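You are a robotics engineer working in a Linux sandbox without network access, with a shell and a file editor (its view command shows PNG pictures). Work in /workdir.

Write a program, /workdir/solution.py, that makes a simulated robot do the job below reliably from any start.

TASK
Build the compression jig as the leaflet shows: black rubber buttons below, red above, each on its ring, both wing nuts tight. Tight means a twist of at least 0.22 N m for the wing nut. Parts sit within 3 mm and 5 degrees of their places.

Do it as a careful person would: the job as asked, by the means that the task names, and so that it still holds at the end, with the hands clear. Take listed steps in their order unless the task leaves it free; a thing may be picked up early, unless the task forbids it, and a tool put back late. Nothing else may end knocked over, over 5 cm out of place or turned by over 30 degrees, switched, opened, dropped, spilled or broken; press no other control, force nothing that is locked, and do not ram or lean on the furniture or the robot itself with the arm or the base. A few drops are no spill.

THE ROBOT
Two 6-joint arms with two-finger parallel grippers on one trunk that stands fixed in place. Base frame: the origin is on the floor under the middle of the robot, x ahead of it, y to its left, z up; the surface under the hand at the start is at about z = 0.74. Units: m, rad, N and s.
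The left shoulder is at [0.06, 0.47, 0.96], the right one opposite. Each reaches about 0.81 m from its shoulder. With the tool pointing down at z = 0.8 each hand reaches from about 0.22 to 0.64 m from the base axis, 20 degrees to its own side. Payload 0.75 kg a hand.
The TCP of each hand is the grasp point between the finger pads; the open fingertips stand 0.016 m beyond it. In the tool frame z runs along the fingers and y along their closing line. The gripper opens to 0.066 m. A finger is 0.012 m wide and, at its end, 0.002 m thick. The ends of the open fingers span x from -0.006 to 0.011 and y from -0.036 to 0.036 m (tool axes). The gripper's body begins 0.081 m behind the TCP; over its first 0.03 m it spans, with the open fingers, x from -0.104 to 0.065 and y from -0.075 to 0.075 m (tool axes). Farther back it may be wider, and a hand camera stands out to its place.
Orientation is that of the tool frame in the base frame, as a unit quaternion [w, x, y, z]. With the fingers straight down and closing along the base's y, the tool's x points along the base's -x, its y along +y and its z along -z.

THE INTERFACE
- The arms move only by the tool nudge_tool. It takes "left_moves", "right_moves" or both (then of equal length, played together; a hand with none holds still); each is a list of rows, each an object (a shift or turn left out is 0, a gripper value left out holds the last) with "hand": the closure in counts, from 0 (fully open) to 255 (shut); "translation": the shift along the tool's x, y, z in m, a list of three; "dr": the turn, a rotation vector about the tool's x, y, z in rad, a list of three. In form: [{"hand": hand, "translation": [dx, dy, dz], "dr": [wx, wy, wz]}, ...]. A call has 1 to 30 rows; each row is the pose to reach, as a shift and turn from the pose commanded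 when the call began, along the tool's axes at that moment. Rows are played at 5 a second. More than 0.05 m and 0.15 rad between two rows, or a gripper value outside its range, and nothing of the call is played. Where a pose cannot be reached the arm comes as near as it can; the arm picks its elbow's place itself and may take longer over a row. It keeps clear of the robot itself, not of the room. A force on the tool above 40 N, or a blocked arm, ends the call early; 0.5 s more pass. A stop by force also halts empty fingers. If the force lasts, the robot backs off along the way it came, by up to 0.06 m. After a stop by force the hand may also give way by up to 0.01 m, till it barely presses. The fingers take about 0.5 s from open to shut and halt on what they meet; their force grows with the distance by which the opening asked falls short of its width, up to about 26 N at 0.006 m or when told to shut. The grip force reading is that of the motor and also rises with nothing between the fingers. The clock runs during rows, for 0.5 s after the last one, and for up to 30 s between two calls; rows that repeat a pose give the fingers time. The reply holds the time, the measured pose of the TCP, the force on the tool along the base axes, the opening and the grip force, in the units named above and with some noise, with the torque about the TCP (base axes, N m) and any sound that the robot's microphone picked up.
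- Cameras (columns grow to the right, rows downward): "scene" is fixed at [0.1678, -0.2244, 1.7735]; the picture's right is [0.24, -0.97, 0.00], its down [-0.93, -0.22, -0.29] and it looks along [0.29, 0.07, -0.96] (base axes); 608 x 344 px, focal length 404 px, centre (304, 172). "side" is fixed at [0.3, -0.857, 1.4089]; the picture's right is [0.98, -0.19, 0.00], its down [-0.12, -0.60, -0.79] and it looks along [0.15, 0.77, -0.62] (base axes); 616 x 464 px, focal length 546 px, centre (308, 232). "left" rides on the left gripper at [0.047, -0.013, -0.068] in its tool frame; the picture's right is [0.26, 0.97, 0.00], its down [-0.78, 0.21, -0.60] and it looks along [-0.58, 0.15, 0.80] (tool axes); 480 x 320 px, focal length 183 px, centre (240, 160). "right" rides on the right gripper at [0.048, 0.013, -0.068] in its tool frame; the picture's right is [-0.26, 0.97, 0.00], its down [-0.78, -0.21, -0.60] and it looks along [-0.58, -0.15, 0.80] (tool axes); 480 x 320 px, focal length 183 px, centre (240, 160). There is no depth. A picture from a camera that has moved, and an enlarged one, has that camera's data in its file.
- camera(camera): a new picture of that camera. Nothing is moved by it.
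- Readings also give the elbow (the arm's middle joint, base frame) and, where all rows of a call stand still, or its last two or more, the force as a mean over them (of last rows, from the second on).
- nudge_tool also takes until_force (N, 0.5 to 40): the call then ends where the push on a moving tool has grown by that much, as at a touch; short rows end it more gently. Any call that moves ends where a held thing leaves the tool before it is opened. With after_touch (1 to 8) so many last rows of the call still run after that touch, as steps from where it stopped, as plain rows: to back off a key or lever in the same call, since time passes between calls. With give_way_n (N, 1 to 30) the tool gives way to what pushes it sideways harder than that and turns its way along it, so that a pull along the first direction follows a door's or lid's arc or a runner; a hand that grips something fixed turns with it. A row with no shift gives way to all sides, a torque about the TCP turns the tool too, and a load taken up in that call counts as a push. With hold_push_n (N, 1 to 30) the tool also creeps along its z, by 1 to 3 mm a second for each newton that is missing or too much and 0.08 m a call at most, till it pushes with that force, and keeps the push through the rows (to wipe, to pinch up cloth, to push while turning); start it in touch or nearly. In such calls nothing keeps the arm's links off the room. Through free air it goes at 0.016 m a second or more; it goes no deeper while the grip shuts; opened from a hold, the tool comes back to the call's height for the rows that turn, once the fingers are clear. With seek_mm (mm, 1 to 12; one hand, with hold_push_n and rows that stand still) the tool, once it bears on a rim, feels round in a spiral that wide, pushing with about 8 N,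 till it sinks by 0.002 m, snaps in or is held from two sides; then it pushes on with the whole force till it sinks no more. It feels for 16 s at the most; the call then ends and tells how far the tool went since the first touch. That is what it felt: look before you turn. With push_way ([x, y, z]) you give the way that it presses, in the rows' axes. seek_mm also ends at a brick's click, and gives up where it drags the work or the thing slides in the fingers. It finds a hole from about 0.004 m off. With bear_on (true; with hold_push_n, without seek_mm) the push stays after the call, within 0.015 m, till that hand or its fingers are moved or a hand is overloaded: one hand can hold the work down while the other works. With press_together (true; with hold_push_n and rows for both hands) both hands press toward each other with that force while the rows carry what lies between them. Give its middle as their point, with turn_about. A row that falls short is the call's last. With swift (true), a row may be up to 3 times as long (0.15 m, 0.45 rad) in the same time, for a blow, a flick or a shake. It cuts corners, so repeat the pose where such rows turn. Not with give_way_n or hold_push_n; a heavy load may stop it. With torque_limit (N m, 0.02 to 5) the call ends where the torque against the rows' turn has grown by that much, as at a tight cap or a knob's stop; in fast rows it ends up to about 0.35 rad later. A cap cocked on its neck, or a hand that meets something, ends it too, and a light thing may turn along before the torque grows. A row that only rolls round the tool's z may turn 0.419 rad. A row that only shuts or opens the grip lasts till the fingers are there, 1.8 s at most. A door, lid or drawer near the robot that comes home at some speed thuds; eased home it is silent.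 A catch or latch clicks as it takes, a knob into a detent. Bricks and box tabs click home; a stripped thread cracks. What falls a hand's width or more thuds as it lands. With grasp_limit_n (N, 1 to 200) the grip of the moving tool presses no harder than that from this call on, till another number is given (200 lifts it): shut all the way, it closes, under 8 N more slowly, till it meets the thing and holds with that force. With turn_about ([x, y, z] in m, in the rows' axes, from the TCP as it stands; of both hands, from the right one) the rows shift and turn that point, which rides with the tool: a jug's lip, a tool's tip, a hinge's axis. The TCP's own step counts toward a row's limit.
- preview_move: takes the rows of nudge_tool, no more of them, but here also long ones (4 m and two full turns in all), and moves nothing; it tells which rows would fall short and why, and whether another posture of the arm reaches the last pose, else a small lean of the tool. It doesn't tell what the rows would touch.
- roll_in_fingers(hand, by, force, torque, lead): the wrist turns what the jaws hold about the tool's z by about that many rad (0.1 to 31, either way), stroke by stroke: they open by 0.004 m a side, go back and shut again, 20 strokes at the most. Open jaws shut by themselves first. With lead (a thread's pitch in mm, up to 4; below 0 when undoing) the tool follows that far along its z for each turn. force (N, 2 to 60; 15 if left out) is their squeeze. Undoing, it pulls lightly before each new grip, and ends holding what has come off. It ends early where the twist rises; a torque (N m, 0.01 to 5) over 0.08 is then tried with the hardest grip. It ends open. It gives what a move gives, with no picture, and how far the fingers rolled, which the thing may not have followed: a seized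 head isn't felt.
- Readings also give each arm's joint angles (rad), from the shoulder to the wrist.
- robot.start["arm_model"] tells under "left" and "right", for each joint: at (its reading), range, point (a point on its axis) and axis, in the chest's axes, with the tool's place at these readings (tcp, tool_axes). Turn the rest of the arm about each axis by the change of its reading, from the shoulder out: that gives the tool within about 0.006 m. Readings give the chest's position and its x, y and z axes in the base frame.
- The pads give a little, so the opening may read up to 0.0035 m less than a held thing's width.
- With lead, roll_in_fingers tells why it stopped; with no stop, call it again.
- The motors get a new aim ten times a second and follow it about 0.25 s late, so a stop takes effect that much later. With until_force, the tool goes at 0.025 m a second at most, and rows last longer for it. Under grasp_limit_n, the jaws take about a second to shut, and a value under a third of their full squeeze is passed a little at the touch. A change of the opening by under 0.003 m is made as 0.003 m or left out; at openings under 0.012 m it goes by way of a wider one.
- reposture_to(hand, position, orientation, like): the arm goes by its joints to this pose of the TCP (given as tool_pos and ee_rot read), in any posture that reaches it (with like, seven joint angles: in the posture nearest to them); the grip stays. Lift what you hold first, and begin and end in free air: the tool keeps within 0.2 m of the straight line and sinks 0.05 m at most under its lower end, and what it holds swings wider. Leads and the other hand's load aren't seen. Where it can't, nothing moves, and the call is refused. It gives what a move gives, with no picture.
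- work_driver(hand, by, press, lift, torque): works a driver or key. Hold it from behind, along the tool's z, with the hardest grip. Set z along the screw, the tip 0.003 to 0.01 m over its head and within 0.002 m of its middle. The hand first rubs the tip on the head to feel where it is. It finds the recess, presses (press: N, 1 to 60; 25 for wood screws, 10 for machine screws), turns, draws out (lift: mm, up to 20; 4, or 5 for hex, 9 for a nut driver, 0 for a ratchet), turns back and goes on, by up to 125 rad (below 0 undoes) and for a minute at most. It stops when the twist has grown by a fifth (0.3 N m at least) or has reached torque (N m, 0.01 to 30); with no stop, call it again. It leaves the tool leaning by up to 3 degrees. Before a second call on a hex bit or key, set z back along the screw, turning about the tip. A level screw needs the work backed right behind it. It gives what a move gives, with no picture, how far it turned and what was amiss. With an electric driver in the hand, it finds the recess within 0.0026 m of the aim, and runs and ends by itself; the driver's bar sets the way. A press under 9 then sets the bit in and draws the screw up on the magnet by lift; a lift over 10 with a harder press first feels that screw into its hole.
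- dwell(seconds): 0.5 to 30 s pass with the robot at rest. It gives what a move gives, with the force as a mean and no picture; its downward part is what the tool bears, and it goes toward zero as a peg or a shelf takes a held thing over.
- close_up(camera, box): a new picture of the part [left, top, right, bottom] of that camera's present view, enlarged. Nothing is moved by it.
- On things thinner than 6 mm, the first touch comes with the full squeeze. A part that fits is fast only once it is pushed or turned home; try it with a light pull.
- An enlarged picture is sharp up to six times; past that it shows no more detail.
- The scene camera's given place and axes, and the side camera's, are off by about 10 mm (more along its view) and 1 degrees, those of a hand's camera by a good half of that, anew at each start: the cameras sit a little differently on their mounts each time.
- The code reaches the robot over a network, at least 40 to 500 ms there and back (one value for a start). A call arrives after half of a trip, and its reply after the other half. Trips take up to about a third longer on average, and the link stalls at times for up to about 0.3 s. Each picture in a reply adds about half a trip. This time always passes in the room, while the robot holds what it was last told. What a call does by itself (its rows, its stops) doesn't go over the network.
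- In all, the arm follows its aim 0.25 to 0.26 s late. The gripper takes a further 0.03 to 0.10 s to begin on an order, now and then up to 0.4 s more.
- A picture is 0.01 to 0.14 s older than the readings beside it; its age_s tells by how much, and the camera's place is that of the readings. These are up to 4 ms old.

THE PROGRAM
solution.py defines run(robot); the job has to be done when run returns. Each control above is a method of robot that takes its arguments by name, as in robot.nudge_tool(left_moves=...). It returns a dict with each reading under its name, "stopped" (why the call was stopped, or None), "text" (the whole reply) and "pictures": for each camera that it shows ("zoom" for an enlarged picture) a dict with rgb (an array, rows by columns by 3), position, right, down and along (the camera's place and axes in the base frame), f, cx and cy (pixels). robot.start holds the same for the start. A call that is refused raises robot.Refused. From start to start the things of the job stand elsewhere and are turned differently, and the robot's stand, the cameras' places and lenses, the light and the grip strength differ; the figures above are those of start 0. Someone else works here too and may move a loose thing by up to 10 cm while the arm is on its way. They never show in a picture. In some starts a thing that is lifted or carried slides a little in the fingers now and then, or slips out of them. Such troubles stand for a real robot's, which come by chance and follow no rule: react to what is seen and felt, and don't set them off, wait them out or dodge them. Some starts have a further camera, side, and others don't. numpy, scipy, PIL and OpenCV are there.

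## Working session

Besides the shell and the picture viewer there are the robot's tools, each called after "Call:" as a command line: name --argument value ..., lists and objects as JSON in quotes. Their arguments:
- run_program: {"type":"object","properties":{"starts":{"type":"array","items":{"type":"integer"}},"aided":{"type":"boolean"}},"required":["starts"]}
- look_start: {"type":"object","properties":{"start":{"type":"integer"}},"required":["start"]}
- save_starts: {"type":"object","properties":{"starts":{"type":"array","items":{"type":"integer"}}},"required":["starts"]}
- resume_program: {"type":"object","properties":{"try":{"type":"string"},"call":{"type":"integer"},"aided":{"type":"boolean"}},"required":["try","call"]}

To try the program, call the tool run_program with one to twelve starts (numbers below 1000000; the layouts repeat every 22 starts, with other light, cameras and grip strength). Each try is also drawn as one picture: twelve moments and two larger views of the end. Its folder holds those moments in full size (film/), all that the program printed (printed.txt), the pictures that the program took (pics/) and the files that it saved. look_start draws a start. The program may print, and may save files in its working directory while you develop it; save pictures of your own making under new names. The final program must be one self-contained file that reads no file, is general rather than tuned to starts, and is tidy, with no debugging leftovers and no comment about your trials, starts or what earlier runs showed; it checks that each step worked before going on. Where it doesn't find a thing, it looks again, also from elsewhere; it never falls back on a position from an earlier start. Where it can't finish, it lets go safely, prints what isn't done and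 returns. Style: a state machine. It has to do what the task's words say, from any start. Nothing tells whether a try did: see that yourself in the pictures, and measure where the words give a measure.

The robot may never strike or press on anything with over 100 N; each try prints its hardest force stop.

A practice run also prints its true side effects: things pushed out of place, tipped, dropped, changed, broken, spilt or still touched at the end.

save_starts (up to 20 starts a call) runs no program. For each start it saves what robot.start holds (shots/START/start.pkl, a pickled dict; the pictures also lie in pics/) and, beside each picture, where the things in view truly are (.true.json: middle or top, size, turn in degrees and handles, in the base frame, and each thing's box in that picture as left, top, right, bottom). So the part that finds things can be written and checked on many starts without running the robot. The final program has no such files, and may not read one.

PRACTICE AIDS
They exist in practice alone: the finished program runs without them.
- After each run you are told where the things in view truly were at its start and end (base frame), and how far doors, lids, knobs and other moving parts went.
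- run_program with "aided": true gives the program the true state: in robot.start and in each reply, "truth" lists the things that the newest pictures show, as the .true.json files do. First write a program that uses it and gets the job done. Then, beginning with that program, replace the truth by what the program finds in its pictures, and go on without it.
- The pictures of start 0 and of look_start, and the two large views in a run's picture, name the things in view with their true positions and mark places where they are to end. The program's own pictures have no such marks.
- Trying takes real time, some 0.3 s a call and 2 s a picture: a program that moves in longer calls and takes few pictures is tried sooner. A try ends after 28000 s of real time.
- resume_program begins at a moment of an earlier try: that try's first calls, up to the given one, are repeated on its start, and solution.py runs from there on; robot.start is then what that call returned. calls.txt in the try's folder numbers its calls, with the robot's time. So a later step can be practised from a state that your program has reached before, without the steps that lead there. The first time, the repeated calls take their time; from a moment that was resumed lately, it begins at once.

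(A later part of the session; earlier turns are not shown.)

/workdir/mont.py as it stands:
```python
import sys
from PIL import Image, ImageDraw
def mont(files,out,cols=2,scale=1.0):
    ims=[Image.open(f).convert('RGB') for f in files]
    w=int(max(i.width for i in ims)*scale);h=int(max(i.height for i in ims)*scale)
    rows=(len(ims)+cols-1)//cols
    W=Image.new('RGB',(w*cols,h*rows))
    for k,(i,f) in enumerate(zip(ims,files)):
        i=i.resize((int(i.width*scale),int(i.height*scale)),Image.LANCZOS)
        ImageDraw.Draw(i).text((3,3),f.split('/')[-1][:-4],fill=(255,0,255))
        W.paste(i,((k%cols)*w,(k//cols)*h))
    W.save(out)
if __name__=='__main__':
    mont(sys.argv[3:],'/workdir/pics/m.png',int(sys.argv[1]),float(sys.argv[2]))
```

```bash
cd /workdir && cat runs/032_start115/printed.txt | cut -c1-160; ls runs/032_start115/pics | wc -l; head -5 runs/032_start115/calls.txt | cut -c1-200; wc -l runs/032_start115/calls.txt; cat src/60_plan.py
```

```text
setback in seat: the left arm was stopped: stopped in row 6 (left hand): the held thing left the tool; the commanded pose is now the measured one
setback in fetch: the red is not there
setback in seat: the right arm was stopped: stopped in row 16 (right hand): the held thing left the tool; the commanded pose is now the measured one
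setback in fetch: the right arm was stopped: stopped in row 4 (right hand): the held thing left the tool; the commanded pose is now the measured one
setback in set_down: the washer does not come to lie as it should
setback in set_down: the washer does not come to lie as it should
setback in set_down: the washer does not come to lie as it should
setback in set_down: the washer does not come to lie as it should
setback in set_down: the washer does not come to lie as it should
setback in set_down: the washer does not come to lie as it should
setback in set_down: the washer does not come to lie as it should
setback in set_down: the washer does not come to lie as it should
setback in set_down: the right arm was stopped: stopped in row 8 (right hand): the held thing left the tool; the commanded pose is now the measured one
setback in set_down: the washer does not come to lie as it should
setback in fetch: the right arm was stopped: stopped in row 1 (right hand): the held thing left the tool; the commanded pose is now the measured one
setback in set_down: the washer does not come to lie as it should
setback in set_down: the washer does not come to lie as it should
setback in set_down: the washer does not come to lie as it should
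setback in set_down: the washer does not come to lie as it should
setback in set_down: the washer does not come to lie as it should
setback in set_down: the washer does not come to lie as it should
the jig is built and both wing nuts are tight
1678
1 0.2 s camera
2 0.8 s camera
3 2.0 s reposture_to
4 7.5 s nudge_tool
5 8.6 s reposture_to
3342 runs/032_start115/calls.txt


# ---------------------------------------------------------------- planning how to hold and move a part

HOVER = 45 * MM
LEAN_STEP = 5 * DEG
LEANS = np.arange(-11, 8) * LEAN_STEP
REGRASP_COST, SCOOP_COST = 3.0, 8.0


def finger_points(opening):
    """Points on the lower parts of both fingers, in the tool's frame."""
    return np.array([(x, side * (opening / MM / 2 + y), 15.05 - back)
                     for back in (0, 3, 7, 12, 18, 26, 36, 48, 62)
                     for x in np.linspace(-1.6 - 0.363 * back, 8.4 + 0.191 * back, 3)
                     for y in (0.44 + 0.1 * back, 2 + 0.462 * back) for side in (1, -1)]) * MM


def body_points(side):
    """Points on the gripper's body, its camera and the wrist, in the tool's frame."""
    across = np.linspace(-75, 75, 11)
    body = [(x, y, -81) for x in np.linspace(-104, 65, 12) for y in across]
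    rear = [(x, y, z) for x, z in ((-118, -111), (-118, -140), (65, -111)) for y in across]
    lens = NOMINAL_MOUNT[side][:3, 3] + np.array([4.5, 0, -6]) * MM
    camera = lens + 12 * MM * np.vstack([UP, unit(headings(60)[..., 0] + UP), headings(90)[..., 0]])
    return np.vstack([np.array(body + rear) * MM, camera, circle(-0.2 * UP, 0.045, 1)[::2, :3]])


class Grip:
    """A way to hold a kind of part (lengths in mm, angles in degrees).

    The fingers close along the part's direction `closing`, or across its axis if that is None, level but for `bank`.
    Their tips go `sink` below the part's point `at`, or up to `give` less where something is in the way.
    They must not point along `shun`, where they would reach across the rest of the part.
    The part may be let go up to `tip` degrees off a pose of rest, and then drops into it.
    A grip that `rights` its part takes it lying on its side, and puts it down nearly upright.
    A ring that is held `aside` is taken by its wall, with the corner of one leaning finger in its hole.
    The fingers may shut by up to `slack` more than the part's width.
    """

    def __init__(self, width, force, sink, give, tip, closing=None, reference=2, at=(0, 0, 0), shun=(0, 0, 0), slant=8,
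                 play=4.5, gap=0.8, press=0.0, middle=3.4, corner=4.5, aside=0.0, slack=5.5, bank=0,
                 two_faced=True, seats=True, rights=False, cost=0.0):
        self.width, self.opening = width * MM, min(width + 2 * play, 62) * MM
        self.sink, self.give, self.gap, self.at = sink * MM, give * MM, gap * MM, np.array(at) * MM
        self.force, self.tip, self.slant, self.shun = force, tip * DEG, slant * DEG, np.array(shun, float)
        self.closing, self.reference, self.middle, self.corner = closing, reference, middle * MM, corner * MM
        self.bank = spin(0, bank * DEG)
        self.period, self.seats, self.rights, self.cost = PI if two_faced else 2 * PI, seats, rights, cost
        self.press, self.aside, self.slack = press * MM, aside * MM, slack * MM
        self.fingers = finger_points(self.opening)

    def angle(self, held):
        """How far the part is pitched in the fingers; held is its pose in the tool's frame."""
        return wrap(np.arctan2(held[..., 0, self.reference], -held[..., 2, self.reference]), self.period)

    def settled(self, held):
        """The pose in the tool's frame to which the shutting fingers bring a part."""
        if self.closing is None:
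            now, then = held[:3, 2], unit(held[:3, 2] * [1, 0, 1])
        else:
            now = unit(held[:3, :3] @ self.closing)
            then = np.array([0, np.sign(now[1]), 0])
        turned = rot_exp(np.cross(now, then)) @ held[:3, :3]
        return pose(carry(held, self.at) * [1, 0, 1] + [0, self.aside, 0] - turned @ self.at, turned)

    def candidates(self, poses, leans):
        """Tool poses for a part at each of these poses, and the number of the pose that each is for."""
        if self.closing is None:
            axes = poses[:, :3, 2]
            downhill = np.where(lean_of(poses) > self.slant / 2, np.arctan2(axes[:, 1], axes[:, 0]), 0)
            yaws = downhill[:, None] + np.arange(24) * 15 * DEG
            fitting = abs(spin(2, yaws)[..., 1] @ axes[:, :, None])[..., 0] < np.sin(self.slant)
        else:
            axes = poses[:, :3, :3] @ self.closing
            yaws = np.arctan2(axes[:, 1], axes[:, 0])[:, None] + [PI / 2, -PI / 2]
            fitting = np.repeat(abs(axes[:, 2:]) < np.sin(self.slant), 2, axis=1)
        leans = leans[abs(leans) > 27 * DEG] if self.aside else leans
        which = np.repeat(np.nonzero(fitting)[0], len(leans))
        leans, yaws = (grid.ravel() for grid in np.meshgrid(leans, yaws[fitting]))
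        R = spin(2, yaws) @ self.bank @ spin(1, leans) @ DOWN
        along = self.middle - self.corner * np.clip(np.sin(leans) / 0.45, -1, 1)
        contact = np.stack(np.broadcast_arrays(along, self.aside, FINGERTIP[2]), -1)
        corner_drop = 5 * MM * abs(np.sin(leans)) + (along - FINGERTIP[0]) * np.sin(leans)
        places = carry(poses[which], self.at[None])[:, 0] - (R @ contact[..., None])[..., 0]
        allowed = (poses[which, :3, :3] @ self.shun * R[..., 2]).sum(1) < 0.2
        return pose(places + UP * (corner_drop - self.sink)[:, None], R)[allowed], which[allowed]

    def rightings(self, shape):
        """For each pitch in the fingers: its angle, the cost, and the tool's pose relative to the upright part.

        The part is tilted, just enough for the hand to clear the board, and drops upright when it is let go.
        """
        helds = inv(self.candidates(pose(R=LYING[None]), LEANS)[0]) @ pose(R=LYING)
        tilts = np.arange(0, 36, 3) * DEG
        parts = pose(R=rot_exp((tilts[:, None, None] * headings(10)[..., 0]).reshape(-1, 3)))
        floor = shape.corners[:, 2].min()
        parts[:, 2, 3] = floor - carry(parts, shape.corners)[..., 2].min(1)
        body, found = np.vstack([body_points("left"), body_points("right")]), []
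        for held in helds:
            tools = parts @ inv(held)
            room, drop = (carry(tools, points)[..., 2].min(1) - floor for points in (body, self.fingers))
            cost = ((lean_of(parts) / (20 * DEG)) ** 2
                    + np.maximum(4 - room / (4 * MM), 0) + np.maximum(2 - drop / MM, 0))
            if cost.min() < 5:
                found.append((self.angle(held), cost.min(), tools[cost.argmin()]))
        return map(np.array, zip(*found))

    def rate(self, arm, tools, relief, lift):
        """The cost of each tool pose, infinite if it is out of reach or blocked, and the poses raised clear."""
        cost, tools = np.full(len(tools), np.inf), tools.copy()
        q, high = arm.chain.inverse(tools), arm.chain.inverse(shifted(tools, UP * lift))
        good = arm.reaches(q, 0.08) & arm.reaches(high, 0.04) & (abs(q[:, 5] - high[:, 5]) < 1)
        q, fingers = q[good], carry(tools[good], self.fingers)
        rise = np.maximum(self.gap - relief.clearance(fingers), 0)
        crowded = np.clip(self.gap - rise - relief.clearance(fingers, coarse=True), 0, 5 * MM)
        room = rise + relief.clearance(carry(tools[good], body_points(arm.side)), coarse=True)
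        bend = np.minimum(q[:, 2], high[good, 2]) - ELBOW_BEND
        cost[good] = np.where(
            (rise <= self.give) & (room > 4 * MM),
            self.cost + (lean_of(tools[good]) / (30 * DEG)) ** 2 + rise / min(self.give, 3 * MM) * (self.sink != 0)
            + crowded / (8 * MM)
            + np.maximum(1.5 - room / (12 * MM), 0) + 2.5 * np.maximum(0.55 - bend, 0)
            + 0.3 * q[:, 3] ** 2 + 0.04 * q[:, 5] ** 2 + 2 * np.maximum(abs(q[:, 5]) - 2.5, 0)
            + 15 * np.maximum(q[:, 1] - JOINT_HIGH[1] + 0.12, 0), np.inf)
        tools[good, 2, 3] += rise
        return cost, tools


BUTTON_GRIP = Grip(29, 14, sink=5.3, give=4.3, tip=50)
GRIPS = {
    "black": [BUTTON_GRIP], "red": [BUTTON_GRIP],
    "spacer": [Grip(22, 18, sink=3.8, give=4.5, tip=50, play=4),
               *[Grip(7.6, 18, sink=-1.6, give=1.6, tip=30, play=2.5, gap=0, press=1.5, aside=7.6 * s,
                      seats=False, cost=8.0)
                 for s in (1, -1)]],
    "washer": [Grip(23, 18, sink=2.2, give=1.8, tip=15, play=4)],
    "plate": [Grip(50, 200, sink=6.5, give=4, tip=0, closing=(0, 1, 0), two_faced=False)],
    "nut": [Grip(16, 15, sink=2, give=1.5, tip=10, closing=(0, 1, 0), at=(0, 0, -5), middle=0.8, play=6,
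                 two_faced=False),
            Grip(40, 6, sink=8.5, give=5, tip=5, closing=(1, 0, 0), at=(0, 0, 2), slant=22, gap=-0.5, press=3,
                 two_faced=False, seats=False, rights=True, cost=4.0),
            *[Grip(11.5, 15, sink=6, give=5, tip=5, closing=(0.82, 0, -0.57 * s), at=(15 * s, 0, 3),
                   shun=(0.57 * s, 0, 0.82), slant=23, play=3.5, press=1.7, corner=2.5,
                   two_faced=False, seats=False, rights=True)
              for s in (1, -1)],
            Grip(11, 15, sink=1.5, give=2, tip=20, closing=(0, 0, 1), reference=0, at=(0, 0, -5), slant=15, play=4,
                 two_faced=False, seats=False, cost=1.0)]}
TABLE_SIZE = 2, max(map(len, GRIPS.values())), round(2 * PI / LEAN_STEP)
STUD_GRIP = Grip(8, 200, sink=0, give=45, tip=0, play=9, gap=9, corner=0)


def scoops(thing):
    """Grips of last resort for a small part: they straddle it just as it lies, and squeeze it till it stays."""
    body, grips = thing.shape.solids[0].corners / MM, []
    middle = body.mean(0)
    height = ((body - middle) @ thing.pose[2, :3]).max()
    for way in headings(5, 180)[..., 0] @ thing.pose[:3, :3]:
        spread = (thing.shape.corners / MM - middle) @ way
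        askew = np.arccos(min(max(abs(way[2]), abs(way[1]) if thing.kind == "nut" else norm(way[:2])), 1))
        grips += [Grip(np.ptp(spread), 14, sink, give=sink + height - 1.5, tip=0, closing=way, gap=0.4, press=1,
                       bank=bank, at=middle + way * (spread.max() + spread.min()) / 2, slack=np.ptp(spread) - 1.5,
                       seats=False, cost=(askew / (25 * DEG)) ** 2 + (5 - sink) / 2 + abs(bank) / 20)
                  for sink, bank in ((5, 0), (2, 0), (-1, 0), (3, -13), (3, 13))]
    return grips


def hover(tool):
    """The pose from which a hand sees the part that it is to take in this pose."""
    ahead = tool[:3, 2] * [1, 1, 0]
    return shifted(tool, HOVER * (UP - ahead * norm(ahead)))


class Holds:
    """All the workable ways for the arms to hold a part at some poses; arrays with one entry for each way."""

    def __init__(self, arms, kind, poses, relief, lift=HOVER, seating=False, righting=False, more_grips=()):
        columns = []
        for number, grip in enumerate([*GRIPS[kind], *more_grips]):
            if seating and not grip.seats:
                continue
            if grip in GRIPS["nut"][1:]:
                usable = np.flatnonzero(poses[:, 2, 2] < 0.9)
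                tools, which = grip.candidates(poses[usable], LEANS)
                which = usable[which]
            else:
                tools, which = grip.candidates(poses, np.zeros(1) if seating and kind == "nut" else LEANS)
            angles = grip.angle(np.swapaxes(tools[:, :3, :3], 1, 2) @ poses[which, :3, :3])
            ways = [(tools, which, angles, 0.0)]
            if righting and grip.rights:
                upright = np.flatnonzero(poses[:, 2, 2] > 0.9)
                for angle, cost, tool in zip(*grip.rightings(SHAPES[kind])):
                    ways.append((poses[upright] @ tool, upright, np.full(len(upright), angle),
                                 cost - 0.8 * (lean_of(tool) / (30 * DEG)) ** 2))
            for tools, which, angles, extra in ways:
                for index, arm in enumerate(arms):
                    cost, raised = grip.rate(arm, tools, relief, lift)
                    rows = (cost + extra, raised, which, angles, np.full(len(cost), index), np.full(len(cost), number))
                    columns.append([row[np.isfinite(cost)] for row in rows])
        self.cost, self.tools, self.which, self.angle, self.arm, self.grip = map(np.concatenate, zip(*columns))
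        self.key = self.arm, self.grip, np.round(self.angle / LEAN_STEP).astype(int)

    def table(self, extra=0.0):
        """The least cost for each arm, grip and pitch in the fingers."""
        least = np.full(TABLE_SIZE, np.inf)
        np.minimum.at(least, self.key, self.cost + extra)
        return least


def tipping_cost(angle, grip):
    return np.where(abs(angle) < grip.tip + 0.6 * LEAN_STEP, (angle / (25 * DEG)) ** 2, np.inf)


class Route:
    """How to get one kind of part to a goal: at once, or by way of rests on the board where it is gripped anew.

    With no goal, any rest will do.
    """

    def __init__(self, arms, bench, kind, goal, chance, keep_out=(), ignore=()):
        self.arms, self.bench, self.kind, self.goal, self.chance = arms, bench, kind, goal, chance
        self.grips, relief = GRIPS[kind], bench.relief(without=ignore if len(ignore) == 1 else ())
        self.poses = self.rest_poses(Relief(bench.furniture() + [bench.base] + bench.loose + list(keep_out)))
        self.rests = Holds(arms, kind, self.poses, relief, righting=True)
        self.to_go = np.full(TABLE_SIZE, np.inf)
        self.value = 2.0 * (lean_of(self.poses) > 1)
        if goal is None:
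            self.to_go = self.by_rest()
            return
        goals = goal[None] @ pose(R=headings(15, 180) if kind == "nut" else np.eye(3)[None])
        lift = HOVER if kind in BUTTONS else BASE_TOP + (STUD_TOP + 25) * MM - goal[2, 3]
        self.ends = Holds(arms, kind, goals, relief, lift, seating=True)
        self.to_go = self.ends.table()
        for _ in range(3):
            self.value = np.full(len(self.poses), np.inf)
            np.minimum.at(self.value, self.rests.which, self.rests.cost + self.to_go[self.rests.key])
            self.to_go = np.minimum(self.to_go, self.by_rest())

    def rest_poses(self, relief):
        """Poses of rest on free spots all over the board."""
        room = cv2.distanceTransform((abs(relief.fine - BOARD_TOP) < MM).astype(np.uint8), cv2.DIST_L2, 5) * MM
        free = np.argwhere(room[::4, ::4] > min(SHAPES[self.kind].radius + 14 * MM, 70 * MM)) * 4
        spots = list(free[self.chance.integers(len(free), size=1)]) if len(free) else []
        apart = np.full(len(free), np.inf)
        while 0 < len(spots) < 30:
            apart = np.minimum(apart, norm(free - spots[-1], axis=1))
            spots.append(free[apart.argmax()])
        turns = {"nut": [*headings(30), *headings(30) @ LYING], "plate": headings(30, 180)}
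        poses = np.array([laid(self.kind, R, spot * MM + Relief.CORNER, BOARD_TOP)
                          for spot in spots for R in turns.get(self.kind, [np.eye(3)])]).reshape(-1, 4, 4)
        if self.kind == "plate":
            rim = BOARD_RIM.outline(UP, 40 * MM)[:, [1, 0, 2]] * [0.09, 0.03, 0] / [*BOARD_HALF[::-1], 1]
            poses = poses[(abs(relief.under(carry(poses, rim), coarse=True) - BOARD_TOP) < MM).all(1)]
        return poses

    def by_rest(self):
        """The cost to go for a part in the hand that is first put down."""
        table = self.rests.table(REGRASP_COST + self.value[self.rests.which])
        for number, grip in enumerate(self.grips):
            table[:, number] = np.min([np.roll(table[:, number], k, -1) + tipping_cost(k * LEAN_STEP, grip)
                                       for k in range(-10, 11)], axis=0)
        return table

    def turning_cost(self, holds):
        """Prefers holds that leave each hand turned much as it is."""
        now = np.array([arm.tool for arm in self.arms])[holds.arm]
        return 0.04 * norm(now[:, :3, :3] - holds.tools[:, :3, :3], axis=(1, 2))

    def pick(self, thing, failed=(), ready=None):
        """The cost, arm, grip and tool pose of the best way to pick a thing up.

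        Ways that failed are avoided, and those near the pose of an arm that stands ready are preferred.
        """
        relief, last_resorts = self.bench.relief(without=[thing]), [] if self.kind == "plate" else scoops(thing)
        holds = Holds(self.arms, self.kind, thing.pose[None], relief, more_grips=last_resorts)
        failed = [tool for tool in failed if norm(thing.place - tool[:3, 3]) < 0.04]
        may_fall = self.kind == "nut" and relief.under(thing.corners).min() < BOARD_TOP - MM
        cost = holds.cost + self.turning_cost(holds)
        regular = holds.grip < len(self.grips)
        cost[regular] += self.to_go[tuple(key[regular] for key in holds.key)] + 4 * len(failed) + 12 * may_fall
        cost[~regular] += SCOOP_COST + REGRASP_COST + self.value.min(initial=50)
        if ready:
            near = norm(holds.tools[:, :3, :3] - ready.tool[:3, :3], axis=(1, 2)) < 0.5
            cost -= 0.7 * near * (holds.arm == self.arms.index(ready))
        for tool in failed:
            cost += 1.5 * (norm(holds.tools - tool, axis=(1, 2)) < 0.5)
        if not np.isfinite(cost).any():
            return np.inf, None, None, None
        best = cost.argmin()
        return cost[best], self.arms[holds.arm[best]], (self.grips + last_resorts)[holds.grip[best]], holds.tools[best]

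    def put(self, arm, grip, held, seating):
        """The tool pose in which to let go of a held part, and its pose of rest, or None if that is the goal."""
        if grip not in self.grips:
            return self.put_as_held(arm, grip, held)
        choices = []
        for holds in [self.rests] + ([self.ends] if seating and self.goal is not None else []):
            off = wrap(holds.angle - grip.angle(held), grip.period)
            if holds is self.rests:
                cost = (holds.cost + REGRASP_COST + self.value[holds.which].clip(None, 50)
                        + np.minimum(tipping_cost(off, grip), 20 + abs(off) / DEG))
            else:
                cost = holds.cost + np.where(abs(off) < 9 * DEG, (off / (4 * DEG)) ** 2, np.inf)
            cost[(holds.arm != self.arms.index(arm)) | (holds.grip != self.grips.index(grip))] = np.inf
            if np.isfinite(cost).any():
                best = (cost + self.turning_cost(holds)).argmin()
                rest = self.poses[holds.which[best]] if holds is self.rests else None
                choices.append((cost[best], len(choices), holds.tools[best], rest))
        return min(choices)[2:] if choices else self.put_as_held(arm, grip, held)

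    def put_as_held(self, arm, grip, held):
        """The tool pose and the part's pose for putting it on a free spot, tilted just as it is."""
        parts = np.array([laid(self.kind, R, spot, BOARD_TOP) for spot in np.unique(self.poses[:, :2, 3], axis=0)
                          for R in headings(15) @ (arm.tool @ held)[:3, :3]]).reshape(-1, 4, 4)
        cost, tools = grip.rate(arm, parts @ inv(held), self.bench.relief(), HOVER)
        if self.kind == "plate" or not np.isfinite(cost).any():
            raise Setback(f"there is nowhere to put the {self.kind} as it is held")
        best = (cost + 20 * abs(norm(parts[:, :2, 3] - arm.chain.shoulder[:2], axis=1) - 0.47)).argmin()
        return tools[best], parts[best]


# ---------------------------------------------------------------- planning where to slide the base

def state_of(base):
    return np.array([base[0, 3], base[1, 3], yaw_of(base)])


def base_at(states):
    return pose(np.concatenate([states[..., :2], np.full_like(states[..., :1], BASE_TOP)], -1), spin(2, states[..., 2]))


def direction(angle):
    return np.stack([np.cos(angle), np.sin(angle)], -1)


def dragged(states, ends, shifts, trail):
    """States (x, y, yaw) of the base after one stud (end 1 or -1) is drawn straight; it follows like a trailer."""
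    ahead = states[..., 2] + PI * (ends < 0)
    hitch = states[..., :2] + STUD_X * MM * direction(ahead) + shifts
    off = wrap(ahead - np.arctan2(shifts[..., 1], shifts[..., 0]))
    turn = 2 * np.arctan(np.tan(off / 2) * np.exp(-norm(shifts, axis=-1) / trail)) - off
    return np.concatenate([hitch - STUD_X * MM * direction(ahead + turn), (states[..., 2] + turn)[..., None]], -1)


class Site:
    """Judges places for the base by the arms' reach, and plans drags that bring it to a good one."""

    TRAILS = (0.15, 0.11, 0.22)

    def __init__(self, arms, bench):
        self.bench, self.start = bench, state_of(bench.base.pose)
        self.shoulders = np.array([arm.chain.shoulder[:2] for arm in arms])
        self.nut_shoulder, self.plate_shoulder = self.nearest("peg"), self.nearest("risers")
        self.fixed = np.array([(*carry(t.pose, [x * MM, 0, 0])[:2], radius * MM) for t in bench.fixtures
                               for x, radius in {"risers": [(x, 29) for x in range(-66, 67, 22)],
                                                 "peg": [(0, 13)]}.get(t.kind, ())]).reshape(-1, 3)
        self.movable = [thing for thing in bench.loose if thing.kind not in STANDS]
        self.discs = np.array([(*t.place[:2], t.shape.radius) for t in self.movable]).reshape(-1, 3)

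    def nearest(self, kind):
        places = [t.place[:2] for t in self.bench.fixtures if t.kind == kind] or [self.start[:2]]
        return self.shoulders[norm(self.shoulders - np.mean(places, 0), axis=1).argmin()]

    def overhang(self, states):
        local = carry(inv(self.bench.board.pose), base_at(states)[..., :3, 3])
        return (abs(local[..., :2]) - BOARD_HALF).max(-1)

    def shortfall(self, states):
        """By how much (m) the base is too far for turning the nuts or lowering the plates, or too near an edge."""
        axis = direction(states[..., 2])
        studs = [states[..., :2] + axis * x * MM for x in STUDS]
        wrists = [states[..., :2] + axis * lean for lean in (-0.05, 0.05)]
        return np.max([*[norm(stud - self.nut_shoulder, axis=-1) - 0.578 for stud in studs],
                       *[BEAM_FRONT + 0.075 - stud[..., 0] for stud in studs],
                       np.minimum(*[norm(wrist - self.plate_shoulder, axis=-1) for wrist in wrists]) - 0.585,
                       self.overhang(states) + 0.03], axis=0)

    @staticmethod
    def gaps(states, discs):
        """Distances from the base's slab to discs (x, y, radius)."""
        offsets, axis = discs[:, :2] - states[..., None, :2], direction(states[..., None, 2])
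        along, across = (offsets * axis).sum(-1), offsets[..., 0] * axis[..., 1] - offsets[..., 1] * axis[..., 0]
        return np.hypot(np.maximum(abs(along) - 0.095, 0), np.maximum(abs(across) - 0.035, 0)) - discs[:, 2]

    def sweep(self, ends, shifts, trail):
        """States along plans of drags: plan, drag, moment."""
        states, moments = np.tile(self.start, (len(ends), 1)), []
        for k in range(ends.shape[1]):
            moments.append(dragged(states[:, None], ends[:, k, None],
                                   shifts[:, k, None] * np.linspace(0, 1, 7)[:, None], trail))
            states = moments[-1][:, -1]
        return np.stack(moments, 1)

    def cost(self, ends, shifts):
        swept = np.stack([self.sweep(ends, shifts, trail) for trail in self.TRAILS], 3)
        wanted = np.minimum(self.gaps(self.start, self.fixed) - 2 * MM, 12 * MM)
        scrape = np.maximum(wanted - self.gaps(swept, self.fixed).min((1, 2, 3)), 0).sum(-1)
        in_the_way = (self.gaps(swept, self.discs).min((1, 2, 3)) < 8 * MM).sum(-1)
        edge = np.maximum(self.overhang(swept).max((1, 2, 3)) - max(self.overhang(self.start) + 3 * MM, -0.025), 0)
        states = swept[:, :, [0, -1], 0]
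        ahead = direction(states[..., 2]) * ends[..., None, None]
        hitches = states[..., :2] + ahead * STUD_X * MM
        reach = norm(hitches[..., None, :] - self.shoulders, axis=-1).max(2).min(-1)
        pushing = np.maximum(-(ahead[:, :, 0] * unit(shifts)).sum(-1) - 0.2, 0)
        return (150 * np.maximum(self.shortfall(states[:, -1, -1]) + 10 * MM, 0) + 600 * (scrape + edge)
                + 1.2 * in_the_way + (1 + 4 * norm(shifts, axis=-1) + 6 * pushing
                                      + 8 * np.maximum(reach - 0.58, 0) + 100 * np.maximum(reach - 0.66, 0)).sum(1))

    def plans(self, chance):
        """Plans of one to three drags, the best first: ends, shifts and the states that the base goes through."""
        found = []
        for count in (1, 2, 3):
            ends, shifts = chance.choice([-1, 1], (900, count)), chance.normal(0, 0.08, (900, count, 2))
            for scatter in (0.04, 0.025, 0.015, 0.01, 0.005, 0.003):
                best = np.repeat(self.cost(ends, shifts).argsort()[:25], 16)
                noise = chance.normal(0, scatter, (len(best), count, 2))
                noise[::16] = 0
                ends, shifts = ends[best], shifts[best] + noise
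            cost = self.cost(ends, shifts)
            found += [(cost[k], ends[k], shifts[k]) for k in cost.argsort()[:40:10]]
        return [(ends, shifts, np.vstack([self.sweep(ends[None], shifts[None], t).reshape(-1, 3) for t in self.TRAILS]))
                for _, ends, shifts in sorted(found, key=lambda plan: plan[0])]

    def in_the_way(self, states):
        return [t for t, gap in zip(self.movable, self.gaps(states, self.discs).min(0)) if gap < 8 * MM]

    def stud_hold(self, arms, end, shift):
        """The arm and tool pose with which a stud can be gripped and drawn all the way, or None."""
        first = base_at(self.start) @ pose([end * STUD_X * MM, 0, 0])
        tools, totals = STUD_GRIP.candidates(first[None], LEANS)[0], []
        reliefs = []
        for share in (0, 0.5, 1):
            base = Thing("base", base_at(dragged(self.start, end, share * shift, self.TRAILS[0])))
            stack = [Thing(seat.kind, base.pose @ seat.pose) for seat in self.bench.built]
            reliefs.append((share, Relief(self.bench.furniture() + self.bench.loose + [base] + stack)))
        for arm in arms:
            raised = STUD_GRIP.rate(arm, tools, reliefs[0][1], 75 * MM)[1]
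            cost = sum(STUD_GRIP.rate(arm, shifted(raised, np.r_[share * shift, 0]), relief, 75 * MM)[0]
                       for share, relief in reliefs)
            rolls = [arm.chain.inverse(shifted(raised, np.r_[share * shift, 0]))[:, 5] for share in (0, 1)]
            cost += 1.5 * abs(raised[:, :2, 0] @ unit(shift)) + np.where(abs(rolls[0] - rolls[1]) < 2, 0, np.inf)
            totals.append((cost.min(), len(totals), arm, raised[cost.argmin()]))
        return min(totals)[2:] if np.isfinite(min(totals)[0]) else None
```

```bash
cd /workdir && cat src/70_sight.py; ls runs/032_start115/pics | grep -v json | awk -F_ '{print $2}' | sort | uniq -c; ls runs/032_start115/pics | grep scene.png | tr '\n' ' '
```

```text
# ---------------------------------------------------------------- seeing with the hands

def viewpoints(arm, target, relief, room):
    """Tool poses from which the hand camera looks at a point with room to spare, the easiest first."""
    turns = np.array([R @ spin(1, lean * DEG) @ spin(0, roll * DEG) @ DOWN
                      for R in headings(20) for lean in (-45, -30, -15, 0, 15, 30) for roll in (-18, 0, 18)])
    ways = turns @ arm.mount[:3, :3] @ unit(np.array([0, -0.25, 1]))
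    tools = np.vstack([pose(target - distance * ways - turns @ arm.mount[:3, 3], turns)[ways[:, 2] < -0.6]
                       for distance in (0.2, 0.235, 0.28)])
    q = arm.chain.inverse(tools)
    hand = np.vstack([finger_points(FULL_OPENING), body_points(arm.side)])
    good = (arm.reaches(q, 0.15) & (abs(q[:, 3]) < 1.1) & (abs(q[:, 5]) < 2.2)
            & (relief.clearance(carry(tools, hand), coarse=True) > room))
    eyes = carry(tools[good], arm.mount[None, :3, 3])[:, 0] - target
    cost = norm(eyes, axis=1) / 0.1 - 2 * unit(eyes)[:, 2] + 0.3 * abs(q[good] - arm.q)[:, 3:].sum(1)
    return tools[good][cost.argsort()]


def best_fit(view, shape, guesses, reach, spread, others=(), anchor=None, reaches=(8, 5, 3, 2), tries=3, level=False):
    """Fits a shape right at the first guess, and unless that is good, at the likeliest poses round all guesses."""
    sights = [(view, shape, others)]
    near = Fit(sights, guesses[0], spread, anchor, (4, 3, 2, 2))
    if near.trust > 0.86:
        return near
    starts = guesses[:1] + [T for _, T in view.search(shape, guesses, reach, others, level)[:tries]]
    far = max((Fit(sights, T, spread, anchor, reaches) for T in starts), key=lambda fit: fit.evidence)
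    return (far if far.evidence > near.evidence + 0.04 * near.count else near).shaken()


def fit_mount(arm):
    """Finds where the hand camera sits, from where it sees the fingers at three openings."""
    sights, tip = [], pose(FINGERTIP)
    for opening in (36 * MM, 50 * MM, FULL_OPENING):
        lines = finger_shapes(arm.grip(opening, rows=2))[0].lines
        picture = arm.robot.close_up(camera=arm.side, box=[135, 75, 360, 225])["pictures"]["zoom"]
        sights.append((View(picture, NOMINAL_MOUNT[arm.side]),
                       Shape([], lines=[(a - FINGERTIP, b - FINGERTIP) for a, b in lines]), ()))
    view, shape, _ = sights[1]
    guesses = [shifted(tip, view.camera[:3, 2] * depth * MM) for depth in range(-12, 13, 3)]
    fits = [Fit(sights, T, [0.01] * 3 + [0.012] * 3, tip, reaches=(10, 6, 4, 3, 2, 2))
            for _, T in view.search(shape, guesses, 18 * MM, level=False, shrink=2)[:3]]
    fit = max(fits, key=lambda fit: fit.trust)
    if fit.trust > 0.7:
        arm.mount = tip @ inv(fit.pose) @ NOMINAL_MOUNT[arm.side]
    return fit.trust > 0.7


class Calibration:
    """Finds the offsets of the arms' joints, and the true place of the base, from views of the base."""

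    JOINT_SPREAD = [0.02, 0.02, 0.02, 0.05, 0.05, 0.05]
    MOUNT_SPREAD = [0.5 * MM] * 3 + [0.5 * DEG] * 3
    PLAY = np.diag([0.5 * MM] * 3 + [0.2 * DEG] * 3)

    def __init__(self, arms, base):
        self.arms, self.base, self.surveyed = arms, base, state_of(base)
        self.mounts, self.sightings = {}, []
        self.spread = np.r_[15 * MM, 15 * MM, 2 * DEG, (self.JOINT_SPREAD + self.MOUNT_SPREAD) * len(arms)]
        self.solution = np.zeros(len(self.spread))

    def readings(self, arm):
        return [read for seer, read, *_ in self.sightings if seer is arm]

    def next_view(self, arm, relief, tried):
        """The easiest view at first, and then the one whose joints are least like those tried before."""
        tools = viewpoints(arm, carry(self.base, UP * 15 * MM), relief, (35 if self.readings(arm) else 50) * MM)[:250]
        if not len(tools):
            raise Setback(f"the {arm.side} hand cannot get a view of the base")
        if not tried:
            return tools[0]
        apart = norm((arm.chain.inverse(tools)[:, None] - tried) * [1, 2, 1.5, 1.3, 1.5, 0.6], axis=-1).min(1)
        return tools[apart.argmax()]

    def add_view(self, arm):
        known = len(self.readings(arm))
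        view = arm.look(carry(self.base, UP * 15 * MM), 0.11 if known else 0.15)
        guesses = [twisted(self.base, np.r_[view.camera[:3, 2] * depth * MM, 0, 0, yaw * DEG])
                   for depth in (-14, 0, 14) for yaw in range(-9, 10, 3)]
        fit = best_fit(view, SHAPES["base"], guesses, 0.03 if known else 0.06, [0.02] * 3 + [0.1] * 3,
                       reaches=(14, 10, 6, 4, 3, 2, 2))
        if fit.trust > 0.65:
            self.mounts.setdefault(arm, arm.mount)
            weights = inv(np.linalg.cholesky(4 * inv(fit.information) + self.PLAY ** 2))
            self.sightings.append((arm, arm.read, inv(view.camera) @ fit.pose, weights))
            self.solution = least_squares(self.misses, self.solution, loss="soft_l1", f_scale=2).x
            self.base, settings = self.unpack(self.solution)
            for seer, (offsets, mount) in settings.items():
                seer.offsets, seer.mount = offsets, mount

    def unpack(self, solution):
        values, settings = solution * self.spread, {}
        for arm, own in zip(self.arms, values[3:].reshape(-1, 12)):
            if arm in self.mounts:
                settings[arm] = own[:6], twisted(pose(FINGERTIP), own[6:]) @ pose(-FINGERTIP) @ self.mounts[arm]
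        return base_at(self.surveyed + values[:3]), settings

    def misses(self, solution):
        base, settings = self.unpack(solution)
        return np.concatenate([solution] + [
            weights @ difference(arm.chain.forward(read + settings[arm][0]) @ settings[arm][1] @ T, base)
            for arm, read, T, weights in self.sightings])


class Load:
    """A part in a hand; held is its pose in the tool's frame."""

    def __init__(self, arm, grip, thing):
        self.arm, self.grip, self.kind, self.shape = arm, grip, thing.kind, thing.shape
        self.held, self.doubts = grip.settled(inv(arm.tool) @ thing.pose), 0

    @property
    def pose(self):
        return self.arm.tool @ self.held

    @property
    def foot(self):
        """The middle of the part's underside, in the tool's frame."""
        heights = self.shape.corners[:, 2]
        return carry(self.held, UP * (heights.min() if self.pose[2, 2] > 0 else heights.max()))

    def points(self):
        low, high = self.shape.corners.min(0), self.shape.corners.max(0)
        grid = np.meshgrid(np.linspace(low[0], high[0], 15), np.linspace(low[1], high[1], 5), [low[2], high[2]])
        return carry(self.held, np.stack(grid, -1).reshape(-1, 3) if self.kind == "plate" else self.shape.corners)

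    def is_held(self):
        return -self.grip.slack < self.arm.width - self.grip.width < 3.5 * MM

    def sight(self, nearby=None):
        """Sees how the part lies between the fingers, where it may have slid or swung."""
        if not self.is_held():
            raise Setback(f"the {self.kind} is not in the fingers as it should be")
        view = self.arm.look(self.held[:3, 3], self.shape.radius + 7 * MM, pose())
        swings = (0,) if self.kind in BUTTONS else (0, -4, 4, -9, 9) if self.kind == "plate" else (0, -12, 12, -25, 25)
        guesses = [twisted(self.held, np.r_[0, 0, 0, 0, swing * DEG, 0]) for swing in swings]
        if self.kind == "nut":
            guesses = [T @ pose(R=R) for T in guesses for R in spin(2, np.array([0, -15, 15]) * DEG)]
        turns = [0.2] * 3 if self.kind == "nut" else [0.02] * 3 if self.kind in BUTTONS else [0.06, 0.3, 0.06]
        spread = [3 * MM, 0.5 * MM, 2 * MM] + turns
        others = [(nearby.shape, inv(self.arm.tool) @ nearby.pose)] if nearby else []
        fit = best_fit(view, self.shape, guesses, 6 * MM, spread, others, self.held, (12, 8, 5, 3, 2, 2), tries=5)
        if fit.trust > 0.45:
            self.held = fit.pose
        return fit.trust > 0.45


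class Seating:
    """The fine moves that bring a load to a seat of the base, as that hand has just seen it."""

    def __init__(self, load, base, seat, planned):
        self.load, self.arm, self.base, self.seat, self.planned = load, load.arm, base, seat, planned
        self.offset = np.zeros(3)

    def tool(self, height):
        """The tool pose near the planned one that holds the part upright, so high over its seat."""
        part = levelled(inv(self.base) @ self.planned @ self.load.held)
        if self.seat.kind == "plate":
            part = twisted(part, np.r_[0, 0, 0, 0, 0, -wrap(yaw_of(part), PI)])
        return self.base @ pose(self.seat.place + self.offset + UP * height, part[:3, :3]) @ inv(self.load.held)

    def miss(self):
        """Where the part is, relative to its seat."""
        return carry(inv(self.base), self.load.pose[:3, 3]) - self.seat.place

    def overreach(self):
        """How far the fingertips stand out below the part."""
        tool = self.tool(0)
        lowest = carry(tool, finger_points(self.arm.width))[:, 2].min()
        return max(carry(tool, self.load.foot)[2] - lowest, 0)

    def set_on_ring(self):
        arm, load = self.arm, self.load
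        arm.move(self.tool(self.overreach() + 6 * MM), pace=0.01)
        load.sight(Thing("base", self.base))
        for _ in range(3):
            rest = self.overreach()
            arm.settle(self.tool(rest + 4.5 * MM), load.foot, within=1.0 * MM, height=3 * MM, tries=3)
            arm.nudge(self.tool(rest + 0.5 * MM), load.foot, SHORT_REACH, pace=0.003, free=False)
            arm.settle(self.tool(rest + 0.5 * MM), load.foot, within=0.5 * MM, height=1.5 * MM, tries=3, free=False)
            load.sight(Thing("base", self.base))
            if norm(self.miss()[:2]) < 0.85 * MM and self.miss()[2] < rest + 3.5 * MM:
                return
        if norm(self.miss()[:2]) > 2 * MM or self.miss()[2] > rest + 5 * MM:
            raise Setback(f"the {load.kind} button does not go to its ring")

    def is_on(self, top):
        """Whether the stud is well inside the part's hole, or both studs if it is a plate."""
        if self.miss()[2] > top - 3.2 * MM:
            return False
        self.load.sight(Thing("base", self.base))
        span = STUD_X * MM if self.load.kind == "plate" else 5 * MM
        return self.miss()[2] + span * np.sin(lean_of(inv(self.base) @ self.load.pose)) < top - 3.2 * MM

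    @staticmethod
    def likeliest(failures):
        """Where the stud most likely is, from where it was seen, given the places at which the part did not sink."""
        spots = np.mgrid[-4:4.1:0.5, -4:4.1:0.5].reshape(2, -1).T * MM
        odds = np.exp(-(norm(spots, axis=1) / (2.5 * MM)) ** 2)
        for failure in failures:
            odds *= 1 - 0.8 * np.exp(-(norm(spots - failure, axis=1) / (1.4 * MM)) ** 2)
        return spots[odds.argmax()]

    def stir(self, goal, radius, twist):
        """Moves the part in a small circle while it bears on the stud."""
        angles, hub = np.arange(10) * PI / 4, pose(carry(goal, self.load.foot))
        rounds = pose(radius * spin(2, angles)[..., 0], spin(2, twist * np.sin(1.6 * angles)))
        tools = np.vstack([hub @ rounds @ inv(hub) @ goal, [goal]])
        self.arm.go(self.arm.limited(self.arm.chain.inverse(tools)), pace=radius, free=False)

    def slip_on(self, top):
        """Bears the part lightly on the stud's top, at one likely place after another, till it sinks."""
        arm, load = self.arm, self.load
        heavy, failures, drift = load.kind == "plate", [], np.zeros(2)
        for attempt in range(6):
            self.offset[:2] = self.likeliest(failures) - drift
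            arm.move(self.tool(top + 7 * MM), pace=0.01)
            if not load.sight(Thing("base", self.base)):
                raise Setback(f"the {load.kind} is not to be seen in the fingers")
            arm.settle(self.tool(top + 4 * MM), load.foot, within=(1.0 if heavy else 0.6) * MM, height=2.5 * MM,
                       tries=4)
            goal = self.tool(top - (9 if heavy else 6) * MM)
            arm.nudge(goal, load.foot, SHORT_REACH, pace=0.0025, free=False)
            if self.is_on(top):
                return
            failures.append(self.miss()[:2])
            drift += (np.clip(failures[-1] - self.offset[:2], -2 * MM, 2 * MM) - drift) / (attempt + 1.5)
            for radius in () if load.kind == "nut" else (2.5 * MM, 4 * MM):
                self.stir(goal, radius, heavy * (-1) ** attempt * radius / 0.12)
                if self.is_on(top):
                    return
        raise Setback(f"the {load.kind} does not go onto the stud")

    def slide_down(self, rest):
        arm, load = self.arm, self.load
        rest += self.overreach()
        self.offset = self.miss() * [0.5, 0.5, 0]
        for _ in range(4):
            arm.move(self.tool(rest - 1.5 * MM), pace=0.005, free=False)
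            if self.miss()[2] < rest + 3 * MM and load.kind != "plate":
                return
            load.sight()
            if self.miss()[2] < rest + 3 * MM and lean_of(inv(self.base) @ load.pose) < 3 * DEG:
                return
            arm.move(self.tool(self.miss()[2] + 2 * MM), pace=0.003, free=False)
        raise Setback(f"the {load.kind} sticks on its way down")
      2 left.png
      2 right.png
     23 scene.png
      1 side.png
    811 zoom.png
000_scene.png 009_scene.png 1098_scene.png 1226_scene.png 1358_scene.png 1489_scene.png 1615_scene.png 1747_scene.png 1879_scene.png 1902_scene.png 2029_scene.png 2106_scene.png 2175_scene.png 2303_scene.png 2432_scene.png 2565_scene.png 2692_scene.png 2825_scene.png 401_scene.png 558_scene.png 686_scene.png 807_scene.png 967_scene.png 
```

```bash
cd /workdir && ls runs/032_start115/pics | grep png | awk -F_ '{n=$1+0; if (n>=940 && n<=1110) print}' | sort -n | tr '\n' ' '; F=$(ls runs/032_start115/pics | grep png | awk -F_ '{n=$1+0; if (n>=940 && n<=1050) print}' | sort -n | head -36 | sed 's#^#runs/032_start115/pics/#'); python mont.py 6 0.4 $F
```

```text
940_zoom.png 943_zoom.png 949_zoom.png 957_zoom.png 959_zoom.png 967_scene.png 968_zoom.png 969_zoom.png 970_zoom.png 971_zoom.png 972_zoom.png 973_zoom.png 975_zoom.png 982_zoom.png 984_zoom.png 990_zoom.png 999_zoom.png 1001_zoom.png 1007_zoom.png 1015_zoom.png 1018_zoom.png 1024_zoom.png 1030_zoom.png 1032_zoom.png 1038_zoom.png 1044_zoom.png 1046_zoom.png 1052_zoom.png 1058_zoom.png 1060_zoom.png 1066_zoom.png 1074_zoom.png 1076_zoom.png 1082_zoom.png 1088_zoom.png 1090_zoom.png 1098_scene.png 1099_zoom.png 1100_zoom.png 1101_zoom.png 1102_zoom.png 1103_zoom.png 1104_zoom.png 1106_zoom.png 
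```

View /workdir/pics/m.png

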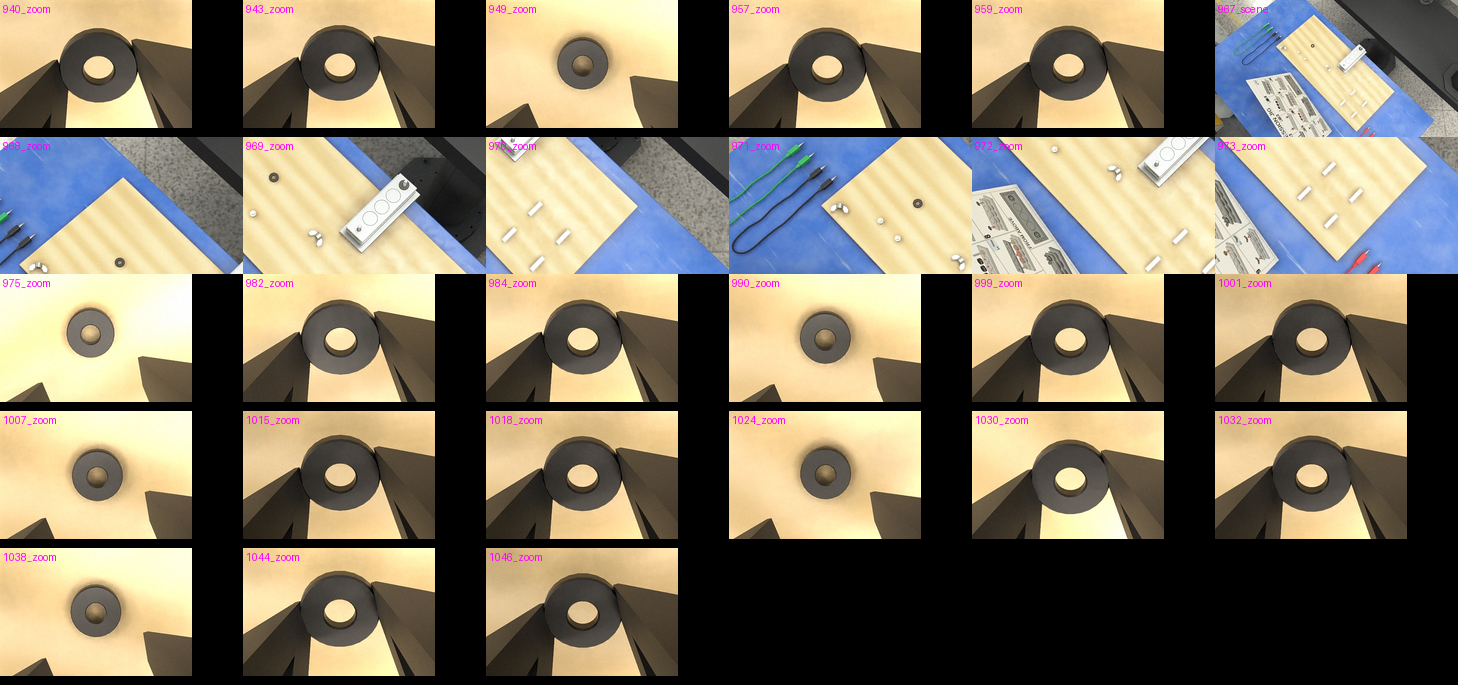

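```bash
cd /workdir && ls dev; cat runs/032_start115/pics/968_zoom.json | head -c 600; grep -ln "Bench(" dev/*.py; python mont.py 2 1.0 runs/032_start115/pics/969_zoom.png runs/032_start115/pics/2827_zoom.png runs/032_start115/pics/809_zoom.png runs/032_start115/pics/688_zoom.png
```

```text
a1.py
a2.py
a3.py
a4.py
a5.py
a6.py
a7.py
b1.py
b2.py
b3.py
bench0.pkl
bench1.pkl
bench10.pkl
bench11.pkl
bench12.pkl
bench15.pkl
bench16.pkl
bench18.pkl
bench19.pkl
bench2.pkl
bench3.pkl
bench33.pkl
bench4.pkl
bench46.pkl
bench6.pkl
bench7.pkl
bench8.pkl
bench9.pkl
brief.py
btn.py
btn2.py
btn3.py
c1.py
c2.py
drift.py
e1.py
e2.py
fit0.py
kin.py
lab.py
lab.sh
lib.py
log5.pkl
m1.py
m2.py
m3.py
m4.py
mk.sh
mock.py
nuth.py
nuts.py
peep.py
plot.py
scr.py
seatstat.py
sub.py
t_edge.py
t_first.py
t_held.py
t_loose.py
t_ov.py
t_plan.py
t_stud.py
t_survey.py
t_tint.py
t_why.py
tr.sh
trace.py
v1.py
v2.py
v3.py
v4.py
v5.py
v6.py
v7.py
v8.py
watch.py
x1.py
x2.py
x3.py
x4.py
x5.py
x6.py
x_common.py
x_nut.py
x_tips.py
{"position": [0.6477, 0.0901, 1.7397], "right": [-0.7139, 0.7003, 0.0], "down": [0.6817, 0.695, -0.2286], "along": [-0.1601, -0.1632, -0.9735], "f": 1150.6, "cx": 462.8, "cy": 471.1, "age_s": 0.083}dev/t_first.py
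dev/t_survey.py
dev/v8.py
```

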